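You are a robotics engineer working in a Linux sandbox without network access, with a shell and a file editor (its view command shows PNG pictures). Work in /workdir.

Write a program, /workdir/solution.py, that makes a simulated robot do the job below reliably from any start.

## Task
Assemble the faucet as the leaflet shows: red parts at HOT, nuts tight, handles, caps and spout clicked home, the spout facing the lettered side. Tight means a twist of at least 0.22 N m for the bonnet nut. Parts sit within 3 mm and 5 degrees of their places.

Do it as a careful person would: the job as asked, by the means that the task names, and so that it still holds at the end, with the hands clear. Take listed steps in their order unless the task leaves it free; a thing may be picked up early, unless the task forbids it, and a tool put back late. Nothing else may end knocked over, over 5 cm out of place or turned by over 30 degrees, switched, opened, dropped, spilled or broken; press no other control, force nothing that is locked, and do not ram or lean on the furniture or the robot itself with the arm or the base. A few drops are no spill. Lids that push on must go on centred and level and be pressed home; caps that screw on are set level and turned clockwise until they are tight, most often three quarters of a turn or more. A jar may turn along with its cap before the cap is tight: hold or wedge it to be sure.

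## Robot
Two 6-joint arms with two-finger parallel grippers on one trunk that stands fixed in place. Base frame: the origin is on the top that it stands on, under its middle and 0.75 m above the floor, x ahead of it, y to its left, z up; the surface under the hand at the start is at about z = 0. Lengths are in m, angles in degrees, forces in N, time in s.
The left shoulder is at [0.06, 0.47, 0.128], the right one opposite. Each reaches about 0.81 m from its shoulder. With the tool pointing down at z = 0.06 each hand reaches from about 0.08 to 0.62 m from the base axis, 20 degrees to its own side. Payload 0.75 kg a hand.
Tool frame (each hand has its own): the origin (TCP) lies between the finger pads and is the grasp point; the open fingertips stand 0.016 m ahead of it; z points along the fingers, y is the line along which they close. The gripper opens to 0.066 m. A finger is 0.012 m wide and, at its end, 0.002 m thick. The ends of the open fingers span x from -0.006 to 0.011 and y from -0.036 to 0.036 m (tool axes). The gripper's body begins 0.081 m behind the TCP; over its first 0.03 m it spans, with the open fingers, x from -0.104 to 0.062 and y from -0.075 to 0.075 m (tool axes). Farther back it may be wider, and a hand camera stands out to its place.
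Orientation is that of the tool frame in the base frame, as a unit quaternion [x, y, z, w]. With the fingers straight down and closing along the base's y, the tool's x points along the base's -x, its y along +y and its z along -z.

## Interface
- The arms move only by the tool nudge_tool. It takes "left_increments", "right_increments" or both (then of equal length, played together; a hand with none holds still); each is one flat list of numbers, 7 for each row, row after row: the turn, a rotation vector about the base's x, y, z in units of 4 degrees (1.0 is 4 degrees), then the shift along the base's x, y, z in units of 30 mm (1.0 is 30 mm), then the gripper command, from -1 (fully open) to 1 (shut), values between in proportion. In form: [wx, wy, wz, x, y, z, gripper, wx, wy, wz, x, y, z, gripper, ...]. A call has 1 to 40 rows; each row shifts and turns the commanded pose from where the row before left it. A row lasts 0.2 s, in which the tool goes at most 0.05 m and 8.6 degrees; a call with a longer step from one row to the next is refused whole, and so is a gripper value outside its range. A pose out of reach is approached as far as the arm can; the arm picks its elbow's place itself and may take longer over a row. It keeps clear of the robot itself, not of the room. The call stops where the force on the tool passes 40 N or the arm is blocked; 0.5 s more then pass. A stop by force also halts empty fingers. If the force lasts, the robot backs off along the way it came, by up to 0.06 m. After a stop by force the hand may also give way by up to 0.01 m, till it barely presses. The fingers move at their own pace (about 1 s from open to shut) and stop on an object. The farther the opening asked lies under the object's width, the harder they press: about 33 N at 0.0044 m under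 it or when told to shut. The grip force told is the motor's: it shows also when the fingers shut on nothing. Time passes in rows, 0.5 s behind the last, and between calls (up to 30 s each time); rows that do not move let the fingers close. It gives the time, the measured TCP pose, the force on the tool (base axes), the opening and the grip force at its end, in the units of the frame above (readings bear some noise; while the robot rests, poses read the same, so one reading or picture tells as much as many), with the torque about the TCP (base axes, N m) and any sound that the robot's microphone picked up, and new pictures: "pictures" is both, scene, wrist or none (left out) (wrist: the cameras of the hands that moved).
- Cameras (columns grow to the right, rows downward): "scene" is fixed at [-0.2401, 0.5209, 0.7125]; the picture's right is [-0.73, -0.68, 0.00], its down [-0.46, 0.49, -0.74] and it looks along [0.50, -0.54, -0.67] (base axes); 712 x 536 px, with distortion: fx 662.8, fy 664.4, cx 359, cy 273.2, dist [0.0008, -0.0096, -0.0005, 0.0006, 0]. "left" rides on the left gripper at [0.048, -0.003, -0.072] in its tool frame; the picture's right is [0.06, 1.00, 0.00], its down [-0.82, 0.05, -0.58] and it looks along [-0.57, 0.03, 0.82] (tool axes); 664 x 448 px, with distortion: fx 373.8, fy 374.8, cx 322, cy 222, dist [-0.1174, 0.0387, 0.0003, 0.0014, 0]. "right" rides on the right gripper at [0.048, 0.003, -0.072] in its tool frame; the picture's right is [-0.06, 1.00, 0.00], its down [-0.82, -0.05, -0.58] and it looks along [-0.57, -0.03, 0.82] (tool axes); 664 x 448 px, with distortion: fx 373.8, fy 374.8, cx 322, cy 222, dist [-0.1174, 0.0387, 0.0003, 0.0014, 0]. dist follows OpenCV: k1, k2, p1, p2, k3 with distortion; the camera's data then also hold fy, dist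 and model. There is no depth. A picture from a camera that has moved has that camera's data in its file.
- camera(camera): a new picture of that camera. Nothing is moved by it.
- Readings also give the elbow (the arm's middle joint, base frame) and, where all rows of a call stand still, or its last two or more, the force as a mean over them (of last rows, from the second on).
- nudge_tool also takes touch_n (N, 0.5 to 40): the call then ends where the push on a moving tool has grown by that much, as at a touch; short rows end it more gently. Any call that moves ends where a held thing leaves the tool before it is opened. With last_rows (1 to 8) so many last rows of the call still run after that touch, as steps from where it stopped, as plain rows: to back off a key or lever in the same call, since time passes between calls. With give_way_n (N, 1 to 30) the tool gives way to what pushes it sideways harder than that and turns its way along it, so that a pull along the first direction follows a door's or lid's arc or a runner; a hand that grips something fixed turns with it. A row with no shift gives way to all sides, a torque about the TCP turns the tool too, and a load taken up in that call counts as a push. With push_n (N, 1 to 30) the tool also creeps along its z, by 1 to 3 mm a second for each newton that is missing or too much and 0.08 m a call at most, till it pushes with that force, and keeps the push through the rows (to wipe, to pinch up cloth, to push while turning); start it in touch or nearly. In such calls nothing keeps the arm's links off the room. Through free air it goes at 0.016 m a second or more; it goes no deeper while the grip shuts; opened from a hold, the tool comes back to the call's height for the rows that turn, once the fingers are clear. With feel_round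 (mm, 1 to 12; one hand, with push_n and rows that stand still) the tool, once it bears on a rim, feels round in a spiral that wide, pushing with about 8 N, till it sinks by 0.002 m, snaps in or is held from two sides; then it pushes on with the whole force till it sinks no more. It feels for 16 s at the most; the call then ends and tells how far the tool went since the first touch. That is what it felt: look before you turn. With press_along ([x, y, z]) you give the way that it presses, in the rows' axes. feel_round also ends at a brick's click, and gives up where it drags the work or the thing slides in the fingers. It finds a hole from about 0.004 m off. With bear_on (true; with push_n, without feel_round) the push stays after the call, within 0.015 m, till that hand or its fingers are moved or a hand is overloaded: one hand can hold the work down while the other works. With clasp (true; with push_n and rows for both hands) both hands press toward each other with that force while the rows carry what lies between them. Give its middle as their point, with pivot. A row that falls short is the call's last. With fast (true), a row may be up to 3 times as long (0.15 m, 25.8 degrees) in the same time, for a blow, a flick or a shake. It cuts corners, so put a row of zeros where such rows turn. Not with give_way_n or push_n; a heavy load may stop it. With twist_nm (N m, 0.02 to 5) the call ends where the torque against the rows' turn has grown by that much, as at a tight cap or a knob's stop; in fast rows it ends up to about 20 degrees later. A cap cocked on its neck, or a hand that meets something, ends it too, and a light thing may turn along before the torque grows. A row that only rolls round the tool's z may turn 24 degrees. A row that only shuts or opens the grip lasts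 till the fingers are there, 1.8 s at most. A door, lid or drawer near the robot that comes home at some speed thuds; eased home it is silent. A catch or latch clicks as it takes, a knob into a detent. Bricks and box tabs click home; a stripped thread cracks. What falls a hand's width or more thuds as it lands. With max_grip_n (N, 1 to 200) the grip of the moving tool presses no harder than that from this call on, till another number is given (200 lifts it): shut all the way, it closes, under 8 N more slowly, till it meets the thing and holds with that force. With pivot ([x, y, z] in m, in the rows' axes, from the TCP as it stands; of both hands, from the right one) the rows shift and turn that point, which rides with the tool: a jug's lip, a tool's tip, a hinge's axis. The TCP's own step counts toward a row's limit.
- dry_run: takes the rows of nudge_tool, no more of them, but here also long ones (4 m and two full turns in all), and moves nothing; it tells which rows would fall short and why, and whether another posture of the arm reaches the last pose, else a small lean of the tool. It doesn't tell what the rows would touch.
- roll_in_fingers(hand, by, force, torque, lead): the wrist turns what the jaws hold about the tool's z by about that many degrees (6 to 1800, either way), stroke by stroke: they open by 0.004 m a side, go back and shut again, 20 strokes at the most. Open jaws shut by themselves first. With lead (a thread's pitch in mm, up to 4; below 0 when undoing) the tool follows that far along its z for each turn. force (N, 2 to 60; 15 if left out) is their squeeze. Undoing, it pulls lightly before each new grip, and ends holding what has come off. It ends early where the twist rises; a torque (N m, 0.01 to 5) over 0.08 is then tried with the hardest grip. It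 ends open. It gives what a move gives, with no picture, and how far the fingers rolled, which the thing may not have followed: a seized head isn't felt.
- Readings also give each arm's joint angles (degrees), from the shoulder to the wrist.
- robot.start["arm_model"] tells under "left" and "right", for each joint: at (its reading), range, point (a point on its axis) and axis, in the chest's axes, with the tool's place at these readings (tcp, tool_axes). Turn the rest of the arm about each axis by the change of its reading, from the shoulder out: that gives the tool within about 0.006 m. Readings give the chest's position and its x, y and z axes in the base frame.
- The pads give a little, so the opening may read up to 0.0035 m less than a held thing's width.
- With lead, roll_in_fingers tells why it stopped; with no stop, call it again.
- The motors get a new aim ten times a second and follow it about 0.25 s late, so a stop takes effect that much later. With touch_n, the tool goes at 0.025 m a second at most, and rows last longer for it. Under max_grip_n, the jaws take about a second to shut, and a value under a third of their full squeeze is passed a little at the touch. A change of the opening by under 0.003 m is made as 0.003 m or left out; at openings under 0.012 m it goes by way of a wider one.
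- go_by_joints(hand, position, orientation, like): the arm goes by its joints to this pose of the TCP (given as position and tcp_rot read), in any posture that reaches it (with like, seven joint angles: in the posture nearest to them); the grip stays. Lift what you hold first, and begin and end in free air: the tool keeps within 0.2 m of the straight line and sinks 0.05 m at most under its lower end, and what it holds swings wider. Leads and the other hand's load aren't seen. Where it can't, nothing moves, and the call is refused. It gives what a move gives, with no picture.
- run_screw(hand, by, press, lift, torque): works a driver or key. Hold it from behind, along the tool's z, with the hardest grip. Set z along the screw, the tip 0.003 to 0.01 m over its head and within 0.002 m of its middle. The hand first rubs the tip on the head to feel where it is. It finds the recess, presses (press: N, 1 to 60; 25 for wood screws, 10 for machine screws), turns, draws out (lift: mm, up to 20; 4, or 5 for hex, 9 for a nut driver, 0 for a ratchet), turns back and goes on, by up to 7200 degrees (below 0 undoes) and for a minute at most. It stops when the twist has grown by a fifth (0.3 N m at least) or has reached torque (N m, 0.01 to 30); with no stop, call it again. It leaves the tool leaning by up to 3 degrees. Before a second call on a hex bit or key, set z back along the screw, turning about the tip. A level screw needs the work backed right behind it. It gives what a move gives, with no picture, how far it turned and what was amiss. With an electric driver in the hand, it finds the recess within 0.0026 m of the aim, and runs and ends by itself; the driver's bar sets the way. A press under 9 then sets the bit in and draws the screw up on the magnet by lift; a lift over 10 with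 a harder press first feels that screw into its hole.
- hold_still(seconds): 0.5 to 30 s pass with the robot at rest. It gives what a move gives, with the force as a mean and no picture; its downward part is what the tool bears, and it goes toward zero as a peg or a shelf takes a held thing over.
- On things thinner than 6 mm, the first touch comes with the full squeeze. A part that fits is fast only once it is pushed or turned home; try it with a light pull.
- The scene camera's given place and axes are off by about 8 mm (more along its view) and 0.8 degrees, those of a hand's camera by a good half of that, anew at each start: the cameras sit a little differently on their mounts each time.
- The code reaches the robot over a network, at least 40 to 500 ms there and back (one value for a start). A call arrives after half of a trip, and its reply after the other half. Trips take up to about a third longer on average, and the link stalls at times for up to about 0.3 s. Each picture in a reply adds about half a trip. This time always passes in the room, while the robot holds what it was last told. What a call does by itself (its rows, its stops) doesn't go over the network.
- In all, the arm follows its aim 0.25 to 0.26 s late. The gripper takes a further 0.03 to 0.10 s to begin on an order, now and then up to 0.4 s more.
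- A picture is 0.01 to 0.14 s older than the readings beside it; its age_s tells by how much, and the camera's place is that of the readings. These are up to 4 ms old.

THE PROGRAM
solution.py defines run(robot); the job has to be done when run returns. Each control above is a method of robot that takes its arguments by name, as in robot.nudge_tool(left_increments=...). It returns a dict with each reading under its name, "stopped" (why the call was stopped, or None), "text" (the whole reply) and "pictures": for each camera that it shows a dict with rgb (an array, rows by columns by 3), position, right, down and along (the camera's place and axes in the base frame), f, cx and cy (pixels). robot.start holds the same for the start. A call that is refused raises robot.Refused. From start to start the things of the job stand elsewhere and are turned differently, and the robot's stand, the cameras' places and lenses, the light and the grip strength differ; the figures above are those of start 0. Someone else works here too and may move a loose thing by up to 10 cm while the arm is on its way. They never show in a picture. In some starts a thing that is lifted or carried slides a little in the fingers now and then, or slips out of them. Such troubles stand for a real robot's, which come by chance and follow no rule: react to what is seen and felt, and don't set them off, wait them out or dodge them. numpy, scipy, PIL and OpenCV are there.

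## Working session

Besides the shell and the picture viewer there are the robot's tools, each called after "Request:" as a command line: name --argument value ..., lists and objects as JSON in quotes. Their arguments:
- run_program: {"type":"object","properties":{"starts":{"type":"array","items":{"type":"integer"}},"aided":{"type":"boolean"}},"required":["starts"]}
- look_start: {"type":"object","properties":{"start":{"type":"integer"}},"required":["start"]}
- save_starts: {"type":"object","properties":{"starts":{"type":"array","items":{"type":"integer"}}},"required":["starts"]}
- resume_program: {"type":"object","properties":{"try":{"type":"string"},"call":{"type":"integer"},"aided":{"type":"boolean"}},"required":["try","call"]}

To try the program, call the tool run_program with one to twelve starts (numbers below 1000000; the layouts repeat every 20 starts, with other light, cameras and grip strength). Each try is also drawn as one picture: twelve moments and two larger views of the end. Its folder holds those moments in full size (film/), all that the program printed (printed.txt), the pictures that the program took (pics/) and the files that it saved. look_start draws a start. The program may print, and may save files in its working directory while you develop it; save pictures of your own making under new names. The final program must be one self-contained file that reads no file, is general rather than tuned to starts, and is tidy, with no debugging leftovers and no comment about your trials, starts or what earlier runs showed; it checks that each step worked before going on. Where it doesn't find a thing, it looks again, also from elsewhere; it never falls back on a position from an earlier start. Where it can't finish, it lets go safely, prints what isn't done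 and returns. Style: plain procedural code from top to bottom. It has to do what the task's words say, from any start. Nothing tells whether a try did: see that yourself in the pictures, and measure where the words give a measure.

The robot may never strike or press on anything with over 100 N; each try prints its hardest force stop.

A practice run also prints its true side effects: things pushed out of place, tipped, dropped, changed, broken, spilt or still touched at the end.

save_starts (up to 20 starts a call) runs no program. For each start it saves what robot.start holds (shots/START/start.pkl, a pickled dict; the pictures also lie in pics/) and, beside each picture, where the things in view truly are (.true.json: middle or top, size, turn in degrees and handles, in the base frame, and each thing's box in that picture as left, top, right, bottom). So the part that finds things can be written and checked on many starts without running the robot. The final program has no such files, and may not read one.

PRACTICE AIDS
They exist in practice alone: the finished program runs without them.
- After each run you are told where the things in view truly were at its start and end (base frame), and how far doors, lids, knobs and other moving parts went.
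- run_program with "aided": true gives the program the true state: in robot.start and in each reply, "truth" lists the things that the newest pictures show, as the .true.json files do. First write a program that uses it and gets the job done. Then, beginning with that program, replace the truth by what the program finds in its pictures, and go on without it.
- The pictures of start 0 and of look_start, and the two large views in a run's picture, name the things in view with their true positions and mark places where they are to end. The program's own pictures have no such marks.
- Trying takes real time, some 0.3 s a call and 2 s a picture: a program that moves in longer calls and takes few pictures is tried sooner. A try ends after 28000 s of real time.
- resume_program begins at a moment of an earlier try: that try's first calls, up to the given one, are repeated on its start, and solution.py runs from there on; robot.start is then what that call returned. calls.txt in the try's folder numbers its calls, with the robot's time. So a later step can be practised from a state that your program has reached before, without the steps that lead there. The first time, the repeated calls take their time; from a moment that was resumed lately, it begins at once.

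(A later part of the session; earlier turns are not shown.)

```bash
cd /workdir && cat src/65_plan.py src/70_grasp.py
```

```text
# ---------------------------------------------------------------- planning how to take a part and where to put it

PINCH = np.array([2.0, 0.0, 11.0]) * MM  # the point between the fingertips that meets the part's axis
TIP = np.array([2.3, 0.0, 16.3]) * MM  # the end of the shut fingers
HOLD = {"valve": (29.5, 13.4), "nut": (8.0, 37.4), "bell": (13.0, 47.0), "sleeve": (12.0, 40.4),
        "handle": (20.0, 20.4), "cap": (7.0, 20.5), "spout": (125.0, 16.0)}  # mm up the axis where it is held, its width there
SEAT = {"valve": 56.0, "nut": 65.0, "bell": 56.5, "sleeve": 56.5, "handle": 96.0, "cap": 118.5, "spout": 60.0}  # mm, of the foot
LEAN = {"valve": 30, "nut": 20, "bell": 30, "sleeve": 30, "handle": 20, "cap": 25, "spout": 56}  # of the tool at mounting
TIPPED = {"valve": 10, "nut": 15, "bell": 10, "sleeve": 10, "handle": 5, "cap": 15, "spout": 0}  # degrees from which it still settles
REGRASP = 7.0  # the cost of putting a part down and taking it again


def turns(kind):
    """The turns about its axis that leave a part looking the same."""
    step = {"handle": 90, "spout": 360}.get(kind, 15)
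    return np.array([pose([0, 0, 0], spin(UP, yaw)) for yaw in range(0, 360, step)])


def grasps(kind):
    """Tool poses in the part's frame; the grasps of one row hold it in the same way."""
    height = HOLD[kind][0]
    pitches = np.arange(-180, 180, 5)
    rises = 2 * (kind == "cap") * np.cos(np.radians(pitches)) + 2 * (kind == "valve") * np.abs(np.sin(np.radians(pitches)))
    rises += 2 * (KNOB_HEIGHT - height) * (kind == "handle") * (np.abs(pitches) > 90)
    holds = [(height + rise, 45 * (kind == "handle"), pitch) for rise, pitch in zip(rises, pitches)]
    if kind == "spout":
        holds = [(z, 0, pitch) for z in (height, 117) for pitch in range(-20, 21, 5)]
        holds += [(z, yaw, pitch) for z in (65, 85, 105) for yaw in range(0, 360, 15) for pitch in range(-90, 91, 5)]
    tools = np.array([pose(z * MM * UP, facing(yaw, pitch)) @ pose(-PINCH) for z, yaw, pitch in holds])
    if kind == "spout":  # its collar has to show in the hand's camera
        collars = np.array([apply(inverse(T @ S.arm["right"].mount), 0.03 * UP) for T in tools])
        tools = tools[np.abs(collars[:, 1]) < 0.56 * collars[:, 2]]
    return turns(kind)[None] @ tools[:, None]


def standoff(kind):
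    """How far the hand keeps off before a grasp, and lifts after it."""
    return 0.033 if kind == "spout" else 0.05


def opening_for(kind):
    return min(OPEN, (HOLD[kind][1] + 20) * MM)


def strain(hand, poses):
    """How awkward each tool pose is for the arm; infinite where it cannot take it."""
    q, possible, elbow, wrist = postures(hand, poses)
    shoulder = S.arm[hand].points[1]
    tilt = np.degrees(np.arccos(np.clip(-poses[:, 2, 2], -1, 1)))
    cost = (np.maximum(np.linalg.norm(wrist - shoulder, axis=1) - 0.47, 0) / 0.04) ** 2 + (tilt / 25) ** 2
    cost += (q[:, 3] / 1.2) ** 2 + (np.maximum(0.7 - q[:, 4], 0) / 0.2) ** 2 + (q[:, 5] / 2.4) ** 4
    cost += np.maximum(2 - np.minimum(q - LIMITS[:, 0], LIMITS[:, 1] - q).min(1) / 0.04, 0) ** 2
    cost += (np.maximum(tilt - 48, 0) / 5) ** 2
    possible &= tilt < (60 if S.arm[hand].held is None else 68)
    return np.where(possible & (SIDE[hand] * (elbow[:, 1] - shoulder[1]) < ELBOW_OUT), cost, np.inf), elbow, wrist


def grasp_costs(hand, part, T, tools, shut=False):
    """The cost of each tool pose for taking or leaving the part when it is at T, with the ways there and away."""
    flat = tools.reshape(-1, 4, 4)
    stops = [flat, flat @ pose(-standoff(part.kind) * UP), pose(standoff(part.kind) * UP) @ flat]
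    cost = np.mean([strain(hand, poses)[0] for poses in stops], 0)
    for other, failed in S.spoilt:
        apart = (flat - failed)[:, :3] / [0.4, 0.4, 0.4, 0.03]
        cost += 4 * (other == hand) * np.exp(-(apart ** 2).sum((1, 2)))
    if part.kind == "handle":  # its knobs bar the way from the side
        cost[np.abs(flat[:, :3, 2] @ T[:3, 2]) < 0.55] = np.inf
    live = np.isfinite(cost)
    solids = obstacles(without=[part])
    if part.kind == "spout" and part.hand is None:
        line = apply(T, spout_line())
        solids = np.r_[solids, [rod(a, b, 9 * MM) for a, b in zip(line[2:], line[3:])], part_solids(new_part("spout", T))[:1]]
    solids = solids[[gaps(one[None], np.array([[*T[:3, 3], 0.0]]))[0] < 0.3 for one in solids]]
    own = hand_balls(0.0 if shut else opening_for(part.kind))
    own[-len(PALM_BALLS):, 3] += 0.005
    for poses in stops * bool(live.any()):
        elbow, wrist = strain(hand, poses[live])[1:]
        centres = np.concatenate([own[:, :3] @ poses[live, :3, :3].transpose(0, 2, 1) + poses[live, None, :3, 3],
                                  (0.7 * wrist + 0.3 * elbow)[:, None]], 1)
        balls = np.c_[centres.reshape(-1, 3), np.tile([*own[:, 3], 0.05], len(centres))]
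        room = gaps(solids, balls).reshape(len(centres), -1).min(1)
        floor = np.minimum(gaps(S.boards, balls), balls[:, 2] - balls[:, 3]).reshape(len(centres), -1).min(1)
        cost[live] += (np.maximum(0.012 - room, 0) / 0.006) ** 2 + (np.maximum(0.003 - floor, 0) / 0.002) ** 2
        cost[live] += np.where((room < 0.002) | (floor < -0.001), np.inf, 0)
    return cost.reshape(tools.shape[:-2])


def seat_pose(kind, boss):
    """Where a part belongs; the spout's arc points to the lettered side."""
    return S.body @ pose(BOSS[boss] * [1, 1, 0] + SEAT[kind] * MM * UP, spin(UP, 180))


def spots(part, count):
    """Level, free places that both arms reach, the best first and well apart."""
    x, y = np.mgrid[0.12:0.48:0.012, -0.36:0.36:0.012]
    points = np.c_[x.ravel(), y.ravel(), np.zeros(x.size)]
    foot = STACKS[part.kind][0][0] * MM + 0.008
    room = gaps(obstacles(without=[part]), np.c_[points + 0.02 * UP, np.full(x.size, foot)])
    edge = board_gap(points)
    points[:, 2] = 2 * BOARD[2] * (edge < 0)
    leans = np.array([pose(0.04 * UP, facing(yaw, pitch)) for yaw in range(-90, 91, 45) for pitch in (-25, -12, 0, 12, 25)])
    tools = (np.array([pose(point) for point in points])[:, None] @ leans).reshape(-1, 4, 4)
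    costs = [np.minimum(strain(hand, tools)[0].reshape(len(points), -1).min(1), 15) for hand in HANDS]
    cost = sum(costs) + (np.maximum(0.05 - room, 0) / 0.02) ** 2
    chosen = []
    for k in np.argsort(cost):
        if room[k] > 0.006 and abs(edge[k]) > foot and all(np.linalg.norm(points[k] - other) > 0.033 for other in chosen):
            chosen.append(points[k])
    return chosen[:count]


def roomy_spots(part, count):
    """Level places with room all round, where the part can lie and be taken from any side."""
    x, y = np.mgrid[0.15:0.45:0.02, -0.5:0.5:0.02]
    points = np.c_[x.ravel(), y.ravel(), np.zeros(x.size)]
    room = gaps(obstacles(without=[part]), np.c_[points + 0.02 * UP, np.zeros(x.size)])
    edge = board_gap(points)
    points[:, 2] = 2 * BOARD[2] * (edge < 0)
    span = np.hypot(points[:, 0] - 0.06, np.abs(points[:, 1]) - 0.47)
    cost = np.abs(span - 0.38) - 2 * np.minimum(room, 0.1) + 0.3 * np.linalg.norm(points - middle(part), axis=1)
    chosen = []
    for k in np.argsort(cost):
        if room[k] > 0.04 and abs(edge[k]) > 0.035 and all(np.linalg.norm(points[k] - other) > 0.06 for other in chosen):
            chosen.append(points[k])
    return chosen[:count]


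def laid(part, leans):
    """Poses in which the part, leaning in any of these ways, touches the table at a roomy place and nothing else."""
    solids, balls = obstacles(without=[part]), part_balls(part.kind)
    poses = [pose(-R[:, 2] * MIDDLE[part.kind] * MM, R) for R in leans]
    poses = [shifted(T, -lowest(part.kind, T) * UP) for T in poses]
    poses = [pose(point, spin(UP, yaw)) @ T for point in roomy_spots(part, 3) for yaw in range(0, 360, 45) for T in poses]
    return [T for T in poses if gaps(solids, moved_balls(T, balls)).min() > 0.005]


def lying(part):
    """Poses in which the part could be laid on its side, or a handle on two of its knobs."""
    if part.kind == "handle":
        return laid(part, [spin([1, 0, 0], TOPPLED) @ spin(UP, 45)])
    return laid(part, [swing(up, UP) for up in ([FLAT, FLAT * [1, -1, 1]] if part.kind == "spout" else [np.array([0, 1.0, 0])])])


def rests(part):
    """Poses in which the part could be put down on the way; the spout stands only in its boss."""
    toppled = part.pose[2, 2] < 0.7
    if part.kind == "spout":
        poses = [seat_pose("spout", "middle") @ pose([0, 0, 0], spin(UP, yaw)) for yaw in range(0, 360, 20)]
    else:
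        poses = [pose(point, spin(UP, yaw)) for point in spots(part, 12) + roomy_spots(part, 3 * toppled)
                 for yaw in ((0, 30, 60) if part.kind == "handle" else (0,))]
    if part.pose[2, 2] < -0.7:
        poses += [pose(point + STACKS[part.kind][-1][2] * MM * UP, facing(0)) for point in roomy_spots(part, 3)]
    return poses + (lying(part) if toppled else [])


def tippings(part, place):
    """The tilts at which a part may be let go at a place on the table, each with its cost.

    A handle that is set on two knobs with its foot the lower end falls upright."""
    most = 75 if part.kind == "handle" and part.pose[2, 2] < 0.7 < place[2, 2] else TIPPED[part.kind]
    return [(tilt, min((tilt / 7) ** 2, 5 + (tilt / 35) ** 2)) for tilt in range(-most, most + 1, 5)]


def plan(part, boss):
    """The next move for a part: the hand, its grasp in the part's frame and where to put it (None: on the boss).

    With no boss named, the part is only to be put where it has room."""
    tools = grasps(part.kind)
    upright = -tools[:, 0, 2, 2] > np.cos(np.radians(LEAN[part.kind] + 0.1))

    def costs(T):
        return np.array([grasp_costs(hand, part, T, T @ tools) for hand in HANDS])

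    first = costs(grounded(part))
    if boss is None:
        last, stops = np.full(first.shape[:2], np.inf), [pose(point) for point in roomy_spots(part, 6)] + lying(part)
    else:
        last = np.where(upright, 2 * costs(seat_pose(part.kind, boss)).min(2), np.inf)
        stops = [] if (first.min(2) + last).min() < last.min() + REGRASP or np.isinf(first.min()) else rests(part)
    taking = np.array([costs(T).min(2) for T in stops] + [last])
    leaving = np.array([np.min([np.roll(row, tilt // 5, 1) + cost for tilt, cost in tippings(part, T)], 0)
                        for T, row in zip(stops, taking)] + [last])
    ahead = np.r_[np.full(len(stops), np.inf), 0.0]
    for _ in range(3):
        ahead[:-1] = REGRASP + ((taking[:-1, None] + leaving[None]).min((2, 3)) + ahead).min(1)
    if boss is None:
        ahead[:-1] = [REGRASP * (T[2, 2] < 0.7) for T in stops]
    total = first.min(2) + leaving + ahead[:, None, None]
    stop, k, row = np.unravel_index(total.argmin(), total.shape)
    if not np.isfinite(total.min()):
        return None
    return SimpleNamespace(part=part, hand=HANDS[k], grasp=tools[row, first[k, row].argmin()], stop=(stops + [None])[stop], cost=total.min())


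def plan_rake(part):
    """How the shut fingertips can best draw a part into the open: the hand, its pose at the start, and the way."""
    solids, balls = obstacles(without=[part]), moved_balls(part.pose, part_balls(part.kind))
    centre = apply(part.pose, [0, 0, BALANCE[2]]) if part.kind == "spout" else middle(part)
    foot = np.array([*centre[:2], 0.005 + 2 * BOARD[2] * (board_gap([centre])[0] < 0.02)])
    leans = [facing(yaw, pitch) @ spin([1, 0, 0], roll) for yaw in range(0, 360, 30) for pitch in (-30, 0, 30) for roll in (-30, -15, 0, 15, 30)]
    options = []
    for way in 0.06 * np.c_[COMPASS, np.zeros(len(COMPASS))]:
        rooms = [gaps(solids, balls + [*share * way, 0]).min() for share in (0, 0.3, 0.6, 1)]
        if min(rooms[1:]) < min(rooms[0], 0.01):
            continue
        depth = ((hull_points(part.kind, part.pose) - centre) @ -unit(way)).max() if part.kind != "spout" else 0.008
        for behind in (1.0, 0.6, 0.2):
            tools = np.array([pose(foot - behind * (depth + 0.005) * unit(way), R) @ pose(-TIP) for R in leans])
            for hand in HANDS:
                costs = grasp_costs(hand, part, part.pose, tools, True)
                costs += grasp_costs(hand, part, shifted(part.pose, way), pose(way) @ tools, True)
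                options.append((costs.min() - 15 * behind - 400 * min(rooms[-1], 0.06), hand, tools[costs.argmin()], way))
    return min(options, key=lambda option: option[0])[1:] if any(np.isfinite(option[0]) for option in options) else None


# ---------------------------------------------------------------- taking parts and putting them down

def backed(T, distance):
    """Tool pose T drawn back along the fingers."""
    return T @ pose(-distance * UP)


def tool_yaw(T):
    return heading(np.cross(T[:3, 1], UP))


def other_hand(hand):
    return HANDS[1 - HANDS.index(hand)]


def name_of(part):
    return " ".join(filter(None, (part.colour, part.kind)))


def forget(part, doubted=False):
    """Strike a part from the known ones, so that it is looked for again; a doubted pose counts for less from then on."""
    S.parts = [other for other in S.parts if other is not part]
    S.phantoms += [part] * doubted
    S.last_seen = middle(part)


def untwisted(T, model):
    """T turned about its own axis as the model is."""
    return pose(T[:3, 3], swing(model[:3, 2], T[:3, 2]) @ model[:3, :3])


def alike(kind, T, model):
    """Of the poses in which the part looks as it does at T, the one turned most like the model."""
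    if kind in ("handle", "spout"):
        return max(T @ turns(kind), key=lambda other: other[:3, 0] @ model[:3, 0])
    return untwisted(T, model)


def refit(part, views):
    """Correct a loose part's pose from fresh views, or strike it from the known ones if it is not there."""
    poses = [part.pose, grounded(part)]
    if part.kind == "spout" or abs(part.pose[2, 2]) < 0.7:
        poses += [pose(middle(part), spin(UP, yaw)) @ pose(-middle(part)) @ part.pose for yaw in (-12, -8, -4, 4, 8, 12)]
    if part.kind == "spout" and part.pose[2, 2] < 0.7:
        poses += rocked(part)
    if part.kind != "spout" and (part.strayed or part.kind == "cap"):
        point = middle(part) * [1, 1, 0] + (lowest(part.kind, part.pose) + 0.014) * UP
        poses += resting(part.kind, point, True) + resting(part.kind, point, False)[0 if part.strayed else -1:]
    ranked = scan(views, lambda eye: part_edges(part.kind, part.colour, eye), poses, square_grid(0.012, 0.002), 4)
    found = best_fit(part.kind, part.colour, leading(ranked, 3), views, (14, 9, 6, 4, 3, 3))
    if part.kind == "handle" and part.strayed:
        found = polished(found, views, (14, 9, 6, 4, 3, 3))
    latest = fit_part(found, views[-1:], (5, 3, 3), [3 * MM, 3 * MM, 1 * MM, 1e-3, 1e-3, 0.03 if part.kind == "handle" else 1e-3])
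    say("refit", name_of(part), round(found.share, 2), round(latest, 2), dpose(part.pose, found.pose), "tilt", round(angle(found.pose[:3, 2], UP)), pose_truth(found))  #dev
    for view in views: shot("refit", view, [outline(view, part.kind, part.colour, found.pose)])  #dev
    if found.share < SURE[part.kind] or latest < 0.6 * SURE[part.kind]:
        forget(part, doubted=True)
        raise Trouble("the %s is not where it was" % name_of(part))
    part.pose = alike(part.kind, found.pose, part.pose)
    if part.kind == "spout":
        part.pose = shifted(part.pose, max(-0.003 - lowest("spout", part.pose), 0) * UP)


def spans(hand, kind):
    """Whether the shut fingers stand as far apart as this kind of part is wide; a valve has two widths."""
    return -5 < S.arm[hand].width / MM - HOLD[kind][1] < (8 if kind == "valve" else 5)


def collar_swing(view, T):
    """How the held spout has swung from T about the y axis; its collar alone shows that."""
    def collar(eye):
        edges = part_edges("spout", None, eye)
        return edges[edges[:, 2] < 0.0315]

    swings = [pose([0, 0, 0], spin([0, 1, 0], tilt)) for tilt in sorted(range(-30, 31), key=abs)]
    scores = [scan([view], collar, [one @ T], np.outer([-1.5, 0, 1.5], [0, MM, 0]), 2)[0][0] for one in swings]
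    return swings[np.argmax(scores) if max(scores) > max(scores[:5]) + 0.08 else 0]


def see_held(hand, view):
    """Measure how the held part sits in the fingers; it may have slid down the pads or swung between them."""
    arm = S.arm[hand]
    kind, colour = arm.held.kind, arm.held.colour
    plumb = pose(PINCH, swing(UP, -view.tool[2, :3] * [1, 0, 1]))
    inner, before = SimpleNamespace(**vars(view)), inverse(plumb) @ arm.first_grip
    inner.camera, hinge = inverse(plumb) @ camera_mount(hand), inverse(before)[:3, 3]
    if kind == "spout":
        before = collar_swing(inner, before) @ before
    firm = new_part(kind, before, colour)
    firm.share = fit_part(firm, [inner], (12, 8, 5, 3, 3), [2 * MM, 0.3 * MM, 0.7 * MM, 0.02, 0.03, 0.05], hinge)
    firm.evidence += 0.2 * abs(firm.evidence) + 6
    poses = [pose([0, 0, slide * MM], spin([0, 1, 0], tilt)) @ before
             for slide in (-3, 0, 3, 6, 9) for tilt in (-36, -24, -12, -6, 0, 6, 12, 24, 36)]
    fits = [firm]
    for _, T in scan([inner], lambda eye: part_edges(kind, colour, eye), poses, np.outer(np.arange(-2, 3), [1.2 * MM, 0, 0]), 4)[:4]:
        fit = new_part(kind, T, colour)
        fit.share = fit_part(fit, [inner], (12, 8, 5, 3, 3), [1.2 * MM, 0.3 * MM, 3 * MM, 0.02, 0.15, 0.1], hinge)
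        ahead, _, down, _, swung, _ = np.abs(difference(before @ pose(hinge), fit.pose @ pose(hinge)))
        fit.evidence -= 1.5 * (ahead / MM) ** 2 + down / MM + 11 * swung
        fits.append(fit)
    best = max(fits, key=lambda fit: fit.evidence)
    say("held", round(best.share, 2), "firm" if best is firm else "LOOSE", dpose(before @ pose(hinge), best.pose @ pose(hinge)), [round(f.evidence) for f in fits], ft(hand), held_truth(hand, plumb @ best.pose))  #dev
    shot("held", view, [outline(view, kind, colour, view.tool @ plumb @ best.pose)])  #dev
    if not spans(hand, kind) or best.share < 0.6 * SURE[kind]:
        raise Trouble("the %s does not sit right in the fingers" % name_of(arm.held))
    arm.grip, arm.first_grip = plumb @ best.pose, plumb @ (before if best is firm else best.pose)


def approach(part, move, leeway):
    """Bring the open hand before the part and see it from there; whether the planned grasp still suits."""
    hand, T = move.hand, grounded(part) @ move.grasp
    S.attempt = [(hand, T)]
    park(other_hand(hand))
    S.arm[hand].opening = opening_for(part.kind)
    views = [look_at(hand, apply(T, PINCH), tool_yaw(T), 0.2 + 0.08 * (part.kind == "spout"), turns=(70, -70, 45, -45, 100, -100))]
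    travel(hand, backed(T, standoff(part.kind)))
    refit(part, [view for view in views if view is not None] + [look(hand)])
    change = difference(T, part.pose @ move.grasp)
    free = np.isfinite(grasp_costs(hand, part, grounded(part), grounded(part) @ move.grasp))
    return free and np.linalg.norm(change[:3]) < 0.01 * leeway and np.linalg.norm(change[3:]) < np.radians(8) * leeway


def close_on(part, move):
    """Bring the fingers round the part and shut them on it."""
    hand, T = move.hand, part.pose @ move.grasp
    glide(hand, backed(T, 0.025))
    settle(hand, backed(T, 0.025), 1.5 * MM, 4 * MM)
    glide(hand, backed(T, 0.002), 0.008)
    settle(hand, T, 1 * MM, 1 * MM, tries=6)
    say("at grasp", err(hand, T), ft(hand))  #dev
    if np.linalg.norm(tool_pose(hand)[:3, 3] - T[:3, 3]) > 0.004:
        raise Trouble("the fingers do not get round the %s" % name_of(part))
    set_fingers(hand, 0)
    say("shut", err(hand, T), ft(hand))  #dev
    if not spans(hand, part.kind):
        set_fingers(hand, opening_for(part.kind))
        forget(part, doubted=True)
        raise Trouble("the fingers missed the %s" % name_of(part))


def take(part, move):
    """Take hold of the part, lift it and see how it sits."""
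    hand, arm = move.hand, S.arm[move.hand]
    close_on(part, move)
    grip = inverse(tool_pose(hand)) @ part.pose
    R = swing(grip[:3, 2], grip[:3, 2] * [1, 0, 1]) @ grip[:3, :3]
    centre = apply(move.grasp, PINCH)
    arm.grip = arm.first_grip = pose(apply(grip, centre) * [1, 0, 1] - R @ centre, R)
    arm.held, part.hand, part.boss = part, hand, None
    glide(hand, shifted(part.pose @ move.grasp, standoff(part.kind) * UP))
    see_held(hand, look(hand))


def draw_back(hand):
    """Draw the hand a little way off: an empty one along its fingers, a laden one upward."""
    T = tool_pose(hand)
    goals = [backed(T, 0.045), shifted(T, 0.045 * UP), backed(T, 0.025), shifted(T, 0.025 * UP)]
    for goal in goals if S.arm[hand].held is None else goals[1::2]:
        if posture(hand, goal) is not None:
            glide(hand, goal)
            return


def let_go(hand):
    """Open the fingers where they are and draw them back."""
    arm = S.arm[hand]
    part, arm.held = arm.held, None
    part.pose = tool_pose(hand) @ arm.grip
    relax(hand, [0.0 if part.clicked else 0.6])
    hooks = part.kind == "handle" and part.pose[2, 2] < 0.9  # a tilted handle's knobs would catch on half open fingers
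    set_fingers(hand, OPEN if hooks else max(opening_for(part.kind), min(OPEN, arm.width + 0.012)))
    part.hand = None
    draw_back(hand)


def best_turn(hand, places, tipped=False):
    """Of these places and the poses that look like them, tipped if that may be, the one in which the arm best leaves its part."""
    arm, options = S.arm[hand], []
    hull = np.insert(hull_points(arm.held.kind, arm.grip), 3, 1, axis=1)
    for T in places:
        tilts, costs = np.array(tippings(arm.held, T) if tipped else [(0, 0)]).T
        rocks = np.array([pose(PINCH, spin([0, 1, 0], tilt)) @ pose(-PINCH) for tilt in tilts])
        tools = (T @ turns(arm.held.kind) @ inverse(arm.grip))[:, None] @ rocks
        tools[..., 2, 3] += lowest(arm.held.kind, T) - (tools[..., 2, :] @ hull.T).min(2)
        costs = grasp_costs(hand, arm.held, T, tools) + costs
        options.append((costs.min(), tools[np.unravel_index(costs.argmin(), costs.shape)]))
    cost, tool = min(options, key=lambda option: option[0])
    if not np.isfinite(cost):
        raise Trouble("the %s arm cannot place the %s as it holds it" % (hand, name_of(arm.held)))
    S.attempt = [(hand, tool)]
    return tool @ arm.grip


def set_down(hand, place, margin):
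    """Lower the held part onto the table from this far above its place, and let go."""
    arm = S.arm[hand]
    T = place @ inverse(arm.grip)
    travel(hand, shifted(T, standoff(arm.held.kind) * UP))
    glide(hand, shifted(T, margin * UP))
    settle(hand, shifted(T, margin * UP), 2 * MM, 3 * MM)
    glide(hand, shifted(T, -0.01 * UP), 0.003, contact=True, touch_n=4)
    say("down", err(hand, T), ft(hand))  #dev
    let_go(hand)


def put_down(hand, place):
    """Carry the held part to a place on the table and set it down there."""
    arm = S.arm[hand]
    part = arm.held
    travel(hand, shifted(best_turn(hand, [place], True) @ inverse(arm.grip), standoff(part.kind) * UP))
    see_held(hand, look(hand))
    set_down(hand, best_turn(hand, [place], True), 0.011)
    part.pose = place


def rake(part):
    """Draw a part that no hand can take into the open with the shut fingertips."""
    stroke = plan_rake(part)
    if stroke is None:
        return
    hand, T, way = stroke
    say("RAKE", name_of(part), hand, (apply(T, TIP) * 1e3).round(), round(angle(T[:3, 2], -UP)), way.round(3))  #dev
    S.attempt = [(hand, T)]
    park(other_hand(hand))
    travel(hand, shifted(T, 0.055 * UP))
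    set_fingers(hand, 0)
    settle(hand, shifted(T, 0.045 * UP), 1.5 * MM, 4 * MM)
    glide(hand, T, 0.003, contact=True, touch_n=5)
    say("raking", err(hand, T), ft(hand))  #dev
    T = shifted(T, way + max(tool_pose(hand)[2, 3] - T[2, 3] - 0.005, 0) * UP)
    glide(hand, T, 0.004, contact=True, touch_n=14)
    say("raked", err(hand, T), ft(hand))  #dev
    glide(hand, shifted(tool_pose(hand), 0.055 * UP))
```

```bash
cd /workdir && cat src/75_mount.py
```

```text
# ---------------------------------------------------------------- mounting parts on the body

WAY_IN = {"valve": (20, 20, 13), "nut": (40, 6.6, 3), "bell": (53.5, 4.5, 2.4), "sleeve": (23.5, 23.5, 17), "handle": (14, 14, 8),
          "cap": (3.5, 3.5, 2.8), "spout": (20, 20, 12)}  # mm over its place: clear of all, at the narrow entry, surely inside
OVERSHOOT = {"valve": 0.7, "nut": 0.4, "bell": 1.0, "sleeve": 1.3, "handle": -0.2, "cap": 0.6, "spout": 0.0}  # mm a held part lies beyond its outline's fit
PECKS = ([(0, 0), (-1.5, 0), (1.5, 0), (0, 1.5), (0, -1.5)], [(0, 0), (3, 0), (-3, 0), (0, 0), (1.5, 1.5), (-1.5, -1.5)],
         [(1.5, -1.5), (-1.5, 1.5), (0, 3), (0, -3), (0, 0)])  # mm ahead and aside at which the entry is felt for
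CLICKS = {"handle": 27, "cap": 24, "spout": 30}  # the hardest push, in N, on the parts that click home
DROOP = 2.4  # degrees by which a spout leans towards its outlet until it has clicked


def hide_held(view):
    """A copy of the view in which what the hand holds counts as covered."""
    arm = S.arm[view.hand]
    view = SimpleNamespace(**vars(view))
    if arm.held is not None:
        eye = apply(inverse(view.tool @ arm.grip), view.camera[:3, 3])
        pixels = project(view, apply(view.tool @ arm.grip, part_edges(arm.held.kind, arm.held.colour, eye)[:, :3]))
        hull = [cv2.convexHull(np.clip(pixels, -2000, 2000).astype(np.int32))]
        view.covered = cv2.polylines(cv2.fillPoly(view.covered.copy(), hull, 255), hull, True, 255, 9)
    return view


def see_body(view):
    """Correct the body's place, which a push or a person may have changed; whether the view shows it."""
    view = hide_held(view)
    guesses = [S.body] + [guess for guess in [label_guess(view)] if guess is not None]
    fits = [fit_body(view, guess, reaches, (0.01, 0.01, 1e-4, 1e-3, 1e-3, 0.05))
            for guess in guesses for reaches in ((4, 3, 3), (20, 14, 9, 5, 3, 3))]
    match, share, body = max(fits, key=lambda fit: fit[1] * fit[0].tried)
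    marks = match_edges(view, carried(body, landmarks(apply(inverse(body), view.camera[:3, 3]))), 3)
    met = (np.abs(misfit(view, marks, marks.points, 1.0)[0]) < 1.5).sum()
    say("body", round(share, 2), match.tried, "marks", met, marks.tried, dpose(S.body, body))  #dev
    if share < 0.35 or met < max(15, 0.45 * marks.tried):
        shot("nobody", view, [body_outline(view)])  #dev
        return False
    for part in S.parts:
        if part.boss is not None:
            part.pose = body @ inverse(S.body) @ part.pose
    S.body = body
    return True


def find_body(hand):
    """Look for the body from higher up."""
    for x, y in ((0, 0.05), (0, -0.03), (0.07, 0.12), (-0.07, 0.12)):
        view = look_at(hand, apply(S.body, [x, y * SIDE[hand], 0.04]), 0, 0.3)
        if view is not None and see_body(view):
            return
    raise Trouble("the faucet body is not to be seen")


def peephole(hand, T, target):
    """T moved level, if there is room, so that the camera sees the target past the held part."""
    ray, way = T[:3, :3] @ spin([0, -1, 0], 8.5)[:, 2], target - (T @ camera_mount(hand))[:3, 3]
    aside = shifted(T, way - ray * way[2] / ray[2])
    near = np.linalg.norm(aside[:3, 3] - T[:3, 3]) < 0.07
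    return aside if near and free_posture(hand, aside, obstacles(hand), 0.003) is not None else T


def hover(hand, place):
    """Hold the part centred over a place, given in the body's frame; gives the tool pose that seats it there."""
    arm = S.arm[hand]
    clear = WAY_IN[arm.held.kind][0] * MM * UP
    for _ in range(4):
        aimed = best_turn(hand, [S.body @ place]) @ inverse(arm.grip)
        place = inverse(S.body) @ aimed @ arm.grip
        travel(hand, peephole(hand, shifted(aimed, clear + 0.018 * UP), (S.body @ place)[:3, 3] + clear))
        view = look(hand)
        see_held(hand, view)
        if not see_body(view):
            find_body(hand)
            travel(hand, shifted(S.body @ place @ inverse(arm.grip), clear + 0.018 * UP))
        shot("hover", view, [body_outline(view), held_outline(view, hand)])  #dev
        T = S.body @ place @ inverse(arm.grip)
        if np.linalg.norm(difference(aimed, T) / [0.008, 0.008, 0.008, 0.1, 0.1, 0.1]) < 1:
            glide(hand, shifted(T, clear + 0.018 * UP), 0.01)
            settle(hand, shifted(T, clear + 0.008 * UP), 1 * MM, 3 * MM, arm.grip[:3, 3])
            return T
    raise Trouble("the %s cannot be brought over its place" % name_of(arm.held))


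def run_up(hand, T, point, entry):
    """The pose from which the shoulder alone swings this point of the tool through its entry, and the tool square at T."""
    arm = S.arm[hand]
    _, joints, axes = forward(hand, arm.q + arm.error[:6])
    lever = np.cross(axes[1], apply(T, point) - joints[1])[2]
    at, over = (pose(joints[1], spin(axes[1], np.degrees(rise / lever))) @ pose(-joints[1]) @ T for rise in (entry, entry + 0.005))
    return shifted(over, (apply(T, point) - apply(at, point)) * [1, 1, 0])


def sink(hand, T, point, inside, hardest):
    """Lower this point of the tool to where T puts it by strides of the shoulder, pressing only below the height `inside`.

    Gives the height left, infinite if the point slid off sideways, and whether it clicked."""
    arm, lead = S.arm[hand], press_lead(hand)
    sag, drag = leads(hand, arm.q)
    rest, push, touched = arm.q + sag, 0.0, None
    miss = apply(tool_pose(hand), point) - apply(T, point)
    for stride in range(1, 40):
        command = rest + push * lead
        command[1] = rest[1] + drag[1] + 3 * stride * lead[1]
        reply = send(hand, [command])
        before, miss = miss, apply(tool_pose(hand), point) - apply(T, point)
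        held_up = felt(hand) > 4 and before[2] - miss[2] < 0.0012
        say("   sink", round(push), (miss * 1e3).round(1), err(hand, T)[3:], ft(hand))  #dev
        if reply.get("heard") == "snap":
            return miss[2], True
        if miss[2] < inside and felt(hand) > 4:
            push, touched = felt(hand) + 3 * held_up, miss if touched is None else touched
        if touched is not None and np.hypot(*(miss - touched)[:2]) > 0.0035:
            return np.inf, False
        if reply["stopped"] or miss[2] < -0.004 or (held_up and felt(hand) > (hardest if miss[2] < inside else 4.5)):
            break
    return miss[2], False


def seat(hand, place, hardest):
    """Feel the held part onto a place on the body, press it with up to this force and let go."""
    arm = S.arm[hand]
    part, place, highest = arm.held, inverse(S.body) @ place, 0.0
    clear, entry, inside = np.array(WAY_IN[part.kind]) * MM
    for pecks in PECKS:
        T, foot = hover(hand, place), arm.grip[:3, 3]
        for ahead, aside in pecks:
            aim = shifted(T, spin(UP, tool_yaw(T)) @ [ahead - OVERSHOOT[part.kind], aside, 0] * MM)
            height = (apply(tool_pose(hand), foot) - apply(T, foot))[2]
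            low = np.clip(highest - entry + inside - 0.001, inside, inside + 0.002)
            if height > entry + 0.016:
                settle(hand, shifted(aim, height * UP), 0.7 * MM, 3 * MM, foot)
                if not creep(hand, run_up(hand, aim, foot, entry), foot):
                    say("CREEP MET", (ahead, aside), err(hand, T), ft(hand))  #dev
                    glide(hand, shifted(tool_pose(hand), 0.006 * UP))
                    continue
            settle(hand, run_up(hand, aim, foot, entry), 0.5 * MM, 1.5 * MM, foot)
            height, part.clicked = sink(hand, aim, foot, low + 0.001 * (part.kind in CLICKS), hardest)
            if part.clicked or height < low:
                let_go(hand)
                return
            say("STUCK", (ahead, aside), round(height * 1e3, 1))  #dev
            relax(hand)
            if part.kind == "handle":  # it may have twisted in the fingers, so it is to be looked at before it clicks
                hardest = 6
            if height == np.inf:
                break
            highest = max(highest, height)
            glide(hand, shifted(tool_pose(hand), 0.004 * UP))
        glide(hand, shifted(T, (clear + 0.012) * UP), 0.008)
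    raise Trouble("the %s does not go onto its place" % name_of(part))


def side_views(target, distance):
    """Pictures of a place on the body from two sides, by the hand that is there if it can."""
    near = min(HANDS, key=lambda hand: np.linalg.norm(tool_pose(hand)[:3, 3] - target))
    stands = [(hand, heading(target - S.arm[hand].points[1])) for hand in (near, other_hand(near))]
    for hand, yaw in [(near, tool_yaw(tool_pose(near)))] + stands:
        park(other_hand(hand))
        views = [view for view in (look_at(hand, target, yaw + turn, distance, 10) for turn in (-35, 35)) if view is not None]
        if any(see_body(view) for view in views[::-1]):
            return views
    find_body(hand)
    raise Trouble("the faucet cannot be seen from near by")


def measure(part):
    """Look at a mounted part from two sides; gives its height over its seat, its lean and its turn."""
    home = seat_pose(part.kind, part.boss)
    target = apply(home, (STACKS[part.kind][-1][2] - 5 if part.kind != "spout" else 110) * MM * UP)
    views = side_views(target, 0.25 if part.kind == "spout" else 0.17)
    home, fits, yaws = seat_pose(part.kind, part.boss), [], [heading(part.pose[:3, 0])]
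    droop = spin([0, 1, 0], DROOP * (part.kind == "spout" and not part.clicked))
    if part.kind == "spout":
        poses = [pose(home[:3, 3], spin(UP, yaw) @ droop) for yaw in range(0, 360, 3)]
        ranked = scan(views, lambda eye: part_edges("spout", None, eye), poses, np.outer([0, 2, 5, 10], MM * UP), 4)
        yaws += [heading(T[:3, 0]) for _, T in ranked[:2]]
    for T in [pose(home[:3, 3] + height * MM * UP, spin(UP, yaw) @ droop) for yaw in yaws for height in (0, 3, 6, 10, 15, 20)]:
        fits.append(new_part(part.kind, T, part.colour))
        fits[-1].share = fit_part(fits[-1], views, (8, 5, 3, 3), [1.5 * MM, 1.5 * MM, 4 * MM, 0.04, 0.04, 0.15])
    found = max(fits, key=lambda fit: fit.evidence)
    say("measure", name_of(part), round(found.share, 2), dpose(home, alike(part.kind, found.pose, home)), [round(f.evidence) for f in fits], seat_truth(part))  #dev
    for view in views: shot("measure", view, [outline(view, part.kind, part.colour, found.pose)])  #dev
    if found.share < 0.55 * SURE[part.kind] and not part.clicked:
        forget(part)
        raise Trouble("the %s is not on its place" % name_of(part))
    part.pose = alike(part.kind, found.pose, home)
    return part.pose[2, 3] - home[2, 3], angle(part.pose[:3, 2], UP), wrapped(heading(part.pose[:3, 0]) - heading(home[:3, 0]))


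def come_over(part, height, point, pitches, opening):
    """Bring a hand just over a mounted part; gives it and the pose that puts this point of the tool on the axis at this height."""
    for _ in range(3):
        home = seat_pose(part.kind, part.boss)
        tools = np.array([home @ pose(height * MM * UP, facing(yaw, pitch)) @ pose(-point)
                          for yaw in range(0, 360, 15) for pitch in pitches])
        costs = np.array([grasp_costs(hand, part, home, tools) + postures(hand, tools)[0][:, 5] ** 2 for hand in HANDS])
        if not np.isfinite(costs.min()):
            break
        k, turn = np.unravel_index(costs.argmin(), costs.shape)
        hand, grasp = HANDS[k], inverse(S.body) @ tools[turn]
        S.attempt = [(hand, tools[turn])]
        park(other_hand(hand))
        S.arm[hand].opening = opening
        travel(hand, shifted(tools[turn], 0.03 * UP))
        if see_body(look(hand)):
            return hand, S.body @ grasp
        find_body(hand)
    raise Trouble("no hand gets over the %s" % name_of(part))


def roll(part, height, sense):
    """Roll the nut up to a turn and a half; gives how far, and whether it ended at the torque that counts as tight."""
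    hand, T = come_over(part, height + 11, PINCH * [0, 0, 1], [0], 0.056)
    rolled = 0.0
    for _ in range(3):
        glide(hand, backed(T, 0.002), 0.008)
        settle(hand, T, 0.7 * MM, 1.5 * MM)
        reply = S.robot.roll_in_fingers(hand=hand, by=180 * sense, force=20, torque=0.3 if sense > 0 else 0.5, lead=1.5 * sense)
        take_readings(reply)
        S.arm[hand].lead = leads(hand, S.arm[hand].q)[0]
        say("rolled", reply["fingers rolled"], reply["strokes"], err(hand, T), ft(hand))  #dev
        rolled += abs(reply["fingers rolled"])
        set_fingers(hand, 0.056)
        if reply["stopped"]:
            break
    glide(hand, backed(T, 0.03))
    return rolled, "rose to the torque" in (reply["stopped"] or "")


def tighten(part):
    """Roll the nut down until the twist has twice in a row risen to the torque asked for."""
    rolled, stops = 0.0, 0
    for _ in range(9):
        turned_by, tight = roll(part, max(4.0 - rolled / 240, 0), 1)
        rolled, stops = rolled + turned_by, (stops + 1 if turned_by < 45 else 1) * tight
        if stops == 2:
            return
    raise Trouble("the nut does not come tight")


def press(part):
    """Push a handle or a cap home with the shut fingertips."""
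    hand, T = come_over(part, STACKS[part.kind][-1][2], TIP, range(-20, 21, 5), 0.0)
    glide(hand, shifted(T, 0.014 * UP))
    settle(hand, run_up(hand, T, TIP, 0.005), 0.7 * MM, 2 * MM, TIP)
    part.clicked = sink(hand, T, TIP, 0.008, 30)[1]
    relax(hand)
    glide(hand, shifted(T, 0.04 * UP))
    set_fingers(hand, OPEN)


def swivel(part):
    """Turn the spout in its boss towards the lettered side, as far as one grasp allows; press it home if it needs but little."""
    tools, measured = grasps("spout")[:, 0], part.pose
    turn = wrapped(heading(S.body[:3, 0]) + 180 - heading(measured[:3, 0]))
    yaws = np.linspace(0, turn, int(abs(turn) / 15) + 2)
    stages = [measured @ pose([0, 0, 0], spin(UP, yaw)) for yaw in yaws]
    costs = np.maximum.accumulate([[grasp_costs(hand, part, T, T @ tools) for hand in HANDS] for T in stages])
    costs = (costs + (np.abs(turn - yaws) / 5 + REGRASP * (yaws != turn))[:, None, None])[1:]
    if not np.isfinite(costs.min()):
        raise Trouble("no hand can turn the spout")
    stage, k, row = np.unravel_index(costs.argmin(), costs.shape)
    hand, move = HANDS[k], SimpleNamespace(hand=HANDS[k], grasp=tools[row])
    say("SWIVEL", move.hand, round(costs.min(), 1), round(turn), round(yaws[stage + 1]), apply(move.grasp, PINCH).round(3), round(angle(move.grasp[:3, 2], -UP)))  #dev
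    approach(part, move, 1.0)
    part.pose = untwisted(part.pose, measured)
    close_on(part, move)
    try:
        grip, home = inverse(tool_pose(hand)) @ part.pose, seat_pose("spout", part.boss)
        start = pose([*home[:2, 3], part.pose[2, 3]], spin(UP, heading(measured[:3, 0])))
        for yaw in np.linspace(0, yaws[stage + 1], int(abs(yaws[stage + 1]) / 12) + 2)[1:]:
            goal = start @ pose([0, 0, 0], spin(UP, yaw)) @ inverse(grip)
            glide(hand, goal, turn=3.0)
            say("   turned", round(yaw), err(hand, goal), ft(hand))  #dev
        if abs(turn) < 5:
            part.clicked = sink(hand, shifted(goal, -0.003 * UP), grip[:3, 3], 0.012, CLICKS["spout"])[1]
        part.pose = tool_pose(hand) @ grip
    finally:
        relax(hand, [0.0])
        set_fingers(hand, opening_for("spout"))
    draw_back(hand)
```

```bash
cd /workdir && cat src/90_main.py
```

```text
# ---------------------------------------------------------------- the job

STEPS = [("valve", "red", "hot"), ("valve", "blue", "cold"), ("nut", None, "hot"), ("nut", None, "cold"),
         ("sleeve", None, "middle"), ("bell", None, "hot"), ("bell", None, "cold"), ("handle", None, "hot"),
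         ("handle", None, "cold"), ("cap", "red", "hot"), ("cap", "blue", "cold"), ("spout", None, "middle")]
NEAR = ((-0.11, 0.28, 0), (0.03, 0.28, 0), (0.16, 0.26, 0), (0.03, 0.13, -90), (0.03, 0.27, -90), (0.02, 0.41, -90))
WIDE = ((-0.12, 0.05, 0), (0.1, 0.05, 0), (-0.12, 0.12, -90), (0.14, 0.12, -90), (0.17, 0.3, -60), (0.1, 0.46, 0), (0.1, 0.44, 60))


def survey(targets):
    """Pictures of the table from above; each target is x, y and yaw in the body's frame, mirrored for the right hand."""
    views = []
    for hand in HANDS:
        park(other_hand(hand))
        S.arm[hand].opening = OPEN
        views += [look_at(hand, apply(S.body, [x, y * SIDE[hand], 0]), yaw * SIDE[hand], 0.36) for x, y, yaw in targets]
    return [view for view in views if view is not None]


def first_look():
    """Calibrate, and find the boards, the leaflet and the parts."""
    calibrate()
    S.scenery = [solid(S.body @ pose([0, 0, 0.11]), [0.5, 0.6, 0.11]), solid(S.body @ pose([0.4, 0, 0.14]), [0.18, 0.4, 0.14])]
    views = survey(NEAR)
    for view in views:
        calibrate_body(place_camera(view))
    refine_calibration()
    views = [place_camera(view) for view in views]
    if not find_scenery(views) and not find_scenery(views + survey(WIDE)):
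        raise Trouble("the boards and the leaflet are not to be seen")
    find_parts(views)
    say(calib_str()); say("missing", missing())  #dev
    search_far()


def look_round(point):
    """Pictures of a place from three sides."""
    hand = "left" if point[1] > 0 else "right"
    park(other_hand(hand))
    S.arm[hand].opening = OPEN
    bearing = heading(point - S.arm[hand].points[1])
    return [view for view in (look_at(hand, point, bearing + turn, 0.3) for turn in (-55, 0, 55)) if view is not None]


def examine(point, near, radius):
    """Look at a place for missing parts that lie within this radius of any of the near points."""
    views = look_round(point)
    places = [place for place in odd_places(views) if np.linalg.norm(near - place[1], axis=1).min() < radius]
    fits = fits_at(places, (True, False)) + spout_fits(views)
    for part in fits:
        part.strayed = True
    say("examine", (point * 1e3).round(), [(name_of(f), round(f.score, 2), round(f.share, 2), (middle(f) * 1e3).round(), round(angle(f.pose[:3, 2], UP)), pose_truth(f)) for f in fits[:3]])  #dev
    for view in views: shot("examine", view, [outline(view, f.kind, f.colour, f.pose) for f in fits[:1]])  #dev
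    adopt(fits, 0.5)


def examine_boss(kind, colour, boss):
    """Look whether a falling part has caught on its boss."""
    home = seat_pose(kind, boss)
    views = look_round(home[:3, 3] + 0.02 * UP)
    if views and any(see_body(view) for view in views):
        rolls = [spin(UP, yaw) for yaw in range(0, 360, 10)] if kind == "spout" else attitudes(kind, True)
        poses = [seat_pose(kind, boss) @ pose(height * MM * UP, R) for height in range(0, int(WAY_IN[kind][0]) + 5, 4) for R in rolls]
        ranked = scan(views, lambda eye: part_edges(kind, colour, eye), poses, square_grid(0.009, 0.003), 2)
        part = best_fit(kind, colour, leading(ranked, 5), views, (8, 6, 4, 3, 3, 2))
        say("on boss", name_of(part), round(part.share, 2), dpose(home, part.pose), pose_truth(part))  #dev
        for view in views: shot("boss", view, [outline(view, kind, colour, part.pose)])  #dev
        S.parts += [part] * bool(part.share > SURE[kind])


def search_near(kind, colour, boss):
    """Look for lost parts where the table has changed, round the place where one was last seen, and on the boss."""
    changes, done, last = changed_places(), [], S.last_seen * [1, 1, 0]
    say("changes", (np.array(changes) * 1e3).round().tolist())  #dev
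    for point in changes:
        if len(done) < 5 and missing() and all(np.linalg.norm(point - other) > 0.07 for other in done):
            examine(point, np.array(changes), 0.045)
            done.append(point)
    if missing():
        examine(last, last[None], 0.13)
    if (kind, colour) in missing() and np.linalg.norm((seat_pose(kind, boss)[:3, 3] - last)[:2]) < 0.07:
        examine_boss(kind, colour, boss)
    S.last_seen = None


def search_far():
    """Look over the whole table for the missing parts, and closely at whatever may be one."""
    for targets in (NEAR, WIDE):
        if missing():
            views = survey(targets)
            for guess in sorted(fits_at(odd_places(views), (True, False)) + spout_fits(views), key=likelihood)[:-6:-1]:
                if guess.score > 0.35 and (guess.kind, guess.colour) in missing():
                    examine(middle(guess), middle(guess)[None], 0.035)
    say("after search missing", missing())  #dev


def locate(kind, colour, boss):
    """The loose parts of this kind; what has gone astray is looked for first."""
    if S.last_seen is not None:
        search_near(kind, colour, boss)
    for _ in range(3):
        if not loose(kind, colour):
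            search_far()
        if loose(kind, colour):
            return loose(kind, colour)
        S.phantoms = []
    raise Hopeless("no %s is to be seen" % kind)


def loose(kind, colour):
    return [part for part in S.parts if (part.kind, part.colour, part.boss) == (kind, colour, None)]


def next_move(parts, boss):
    """The best move for one of these parts; if all are hemmed in, one that takes a neighbour out of the way.

    Where that is no help either, the part is raked into the open and then has to be looked for again."""
    neighbours = [other for other in S.parts if other.boss is None and other.kind != "spout"
                  and 0 < min(np.linalg.norm(middle(other) - middle(part)) for part in parts) < 0.085]
    neighbours.sort(key=lambda other: min(np.linalg.norm(middle(other) - middle(part)) for part in parts))
    for group, goal in [(parts, boss)] + [([other], None) for other in neighbours]:
        moves = [move for move in (plan(part, goal) for part in group) if move is not None]
        if moves:
            return min(moves, key=lambda move: move.cost)
    attempt(rake, parts[0])
    for part in parts:
        forget(part, doubted=True)
    raise Trouble("no hand can take the %s as it lies" % name_of(parts[0]))


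def fetch(kind, colour, boss):
    """Get a part into a hand that can mount it, putting it down and taking it anew as often as that needs.

    Gives the hand and the place to seat it in; a spout may be seated askew, to be turned afterwards."""
    leeway = 1.0
    for tries in range(12):
        move = next_move(locate(kind, colour, boss), boss)
        part = move.part
        say("PLAN", name_of(part), boss, move.hand, round(move.cost, 1), "tilt", round(angle((part.pose @ move.grasp)[:3, 2], -UP)), "at", (part.pose[:3, 3] * 1e3).round(), "to", None if move.stop is None else (move.stop[:3, 3] * 1e3).round())  #dev
        if not approach(part, move, leeway):
            leeway = min(leeway + 0.7, 3.0)
            continue
        leeway = 1.0
        take(part, move)
        if move.stop is None:
            return move.hand, shifted(seat_pose(kind, boss), 0.005 * (kind == "nut") * UP)
        if kind == "spout" and move.stop[2, 2] > 0.9:
            return move.hand, move.stop
        put_down(move.hand, move.stop)
        S.spoilt += S.attempt * (tries > 2)
    raise Trouble("the %s cannot be brought to hand" % kind)


def note_table():
    """Keep a picture of the table, so that what moves later can be told."""
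    S.before = scene_view()


def mount(kind, colour, boss):
    """Do one step of the leaflet, or what is left of it, and check it.

    A spout cannot be turned once it has clicked, so one that is held askew or at a slant is seated lightly first."""
    part = next((part for part in S.parts if (part.kind, part.boss) == (kind, boss)), None)
    if part is None:
        hand, place = fetch(kind, colour, boss)
        part = S.arm[hand].held
        square = angle(place[:3, 0], seat_pose(kind, boss)[:3, 0]) < 1 and angle(S.arm[hand].grip[:3, 2], -UP) < 28
        seat(hand, place, CLICKS.get(kind, 6) if square or kind != "spout" else 6)
        part.boss = boss
    if kind == "nut":
        tighten(part)
    height, lean, turn = measure(part)
    if kind in ("handle", "cap") and not part.clicked and height < 0.007 and abs(turn) < 4:
        press(part)
        height, lean, turn = measure(part)
    for _ in range(6 * (kind == "spout")):
        if height < 0.012 and not part.clicked:
            swivel(part)
            height, lean, turn = measure(part)
    if kind == "spout" and part.clicked and abs(turn) > 5:
        raise Hopeless("the spout has clicked home %.0f degrees askew" % abs(turn))
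    say("RESULT", name_of(part), boss, part.clicked, round(height * 1e3, 1), round(lean, 1), round(turn, 1))  #dev
    if not part.clicked and (height > 0.0025 or lean > 4.5 or kind in CLICKS):
        for _ in range(2 * (kind == "nut")):
            roll(part, max(height / MM, 3), -1)
        part.boss = None
        raise Trouble("the %s does not sit right" % name_of(part))
    part.done = True


def put_away(hand):
    """Leave the held part where it can be taken anew: the spout in its boss, any other on the table."""
    part = S.arm[hand].held
    if part.kind == "spout":
        seat(hand, best_turn(hand, [seat_pose("spout", "middle") @ pose([0, 0, 0], spin(UP, yaw)) for yaw in range(0, 360, 15)]), 6)
    else:
        places = [pose(point) for point in spots(part, 6) + roomy_spots(part, 6)]
        set_down(hand, best_turn(hand, places + lying(part), True), 0.03)
        forget(part)


def lay_flat(hand):
    """Lay the held part on the table as flat as the arm can hold it."""
    arm = S.arm[hand]
    part, centre = arm.held, part_balls(arm.held.kind)[:, :3].mean(0)
    leans = [facing(0, pitch) @ spin([1, 0, 0], roll) @ arm.grip[:3, :3] for pitch in range(-50, 51, 10) for roll in range(-40, 41, 20)]
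    for place in sorted(laid(part, leans), key=lambda T: apply(T, centre)[2]):
        if grasp_costs(hand, part, place, place @ inverse(arm.grip)) < 12:
            S.attempt = [(hand, place @ inverse(arm.grip))]
            set_down(hand, place, 0.03)
            forget(part)
            return


def release(hand):
    """Lower the held part where it is until it touches, and let go."""
    part = S.arm[hand].held
    while not glide(hand, shifted(tool_pose(hand), -0.03 * UP), 0.004, contact=True, touch_n=4)["stopped"]:
        if tool_pose(hand)[2, 3] < 0.03:
            break
    let_go(hand)
    forget(part)


def attempt(action, *arguments):
    """Try an action; gives the trouble that it ran into, if any, be it a refusal or a fit with nothing to go on."""
    try:
        action(*arguments)
    except (Trouble, S.robot.Refused, ValueError, IndexError, cv2.error) as trouble:
        say("TROUBLE", trouble, where())  #dev
        S.spoilt, S.attempt = S.spoilt + S.attempt, []
        return trouble
    return None


def get_clear(hand):
    """Bring the hand into free air if it is close to anything."""
    if clearance(hand, S.arm[hand].q, obstacles(hand)) < 0.01:
        relax(hand)
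        draw_back(hand)


def recover():
    """After trouble: bring the hands into free air, and set down what they still hold."""
    for hand, arm in S.arm.items():
        attempt(get_clear, hand)
        for way in (put_away, put_away, lay_flat, lay_flat, release):
            if arm.held is not None:
                arm.held.pose = tool_pose(hand) @ arm.grip
                attempt(way, hand)
                attempt(get_clear, hand)
        arm.opening = OPEN if arm.held is None else 0.0


def insist(action, *arguments):
    """Try an action until it works, recovering in between; gives the last trouble if it never does."""
    S.spoilt = []
    for _ in range(11):
        trouble = attempt(action, *arguments)
        if trouble is not None:
            recover()
        if trouble is None or isinstance(trouble, Hopeless) or any(arm.held for arm in S.arm.values()):
            break
    return trouble


def clear_away():
    """Leave both hands well away from the work."""
    for hand in HANDS:
        S.arm[hand].opening = OPEN if S.arm[hand].held is None else 0.0
        park(hand)


def undone():
    """The steps of the leaflet that are still to be done."""
    done = [(part.kind, part.colour, part.boss) for part in S.parts if part.done]
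    return [step for step in STEPS if step not in done]


def run(robot):
    begin(robot)
    trouble = insist(first_look)
    checkpoint("found")  #dev
    work(trouble)  #dev
def work(trouble=None):  #dev
    for _ in range(2 * len(STEPS)):
        if undone() and trouble is None:
            trouble = insist(note_table) or insist(mount, *undone()[0])
            checkpoint("step%d" % (len(STEPS) - len(undone())) + "x" * (trouble is not None))  #dev
    if undone():
        print("Stopped, because %s." % (trouble or "parts keep coming loose"))
        print("Not done: %s." % ", ".join("%s (%s)" % (kind, boss) for kind, _, boss in undone()))
    insist(clear_away)
    say("END", len(undone()))  #dev
```

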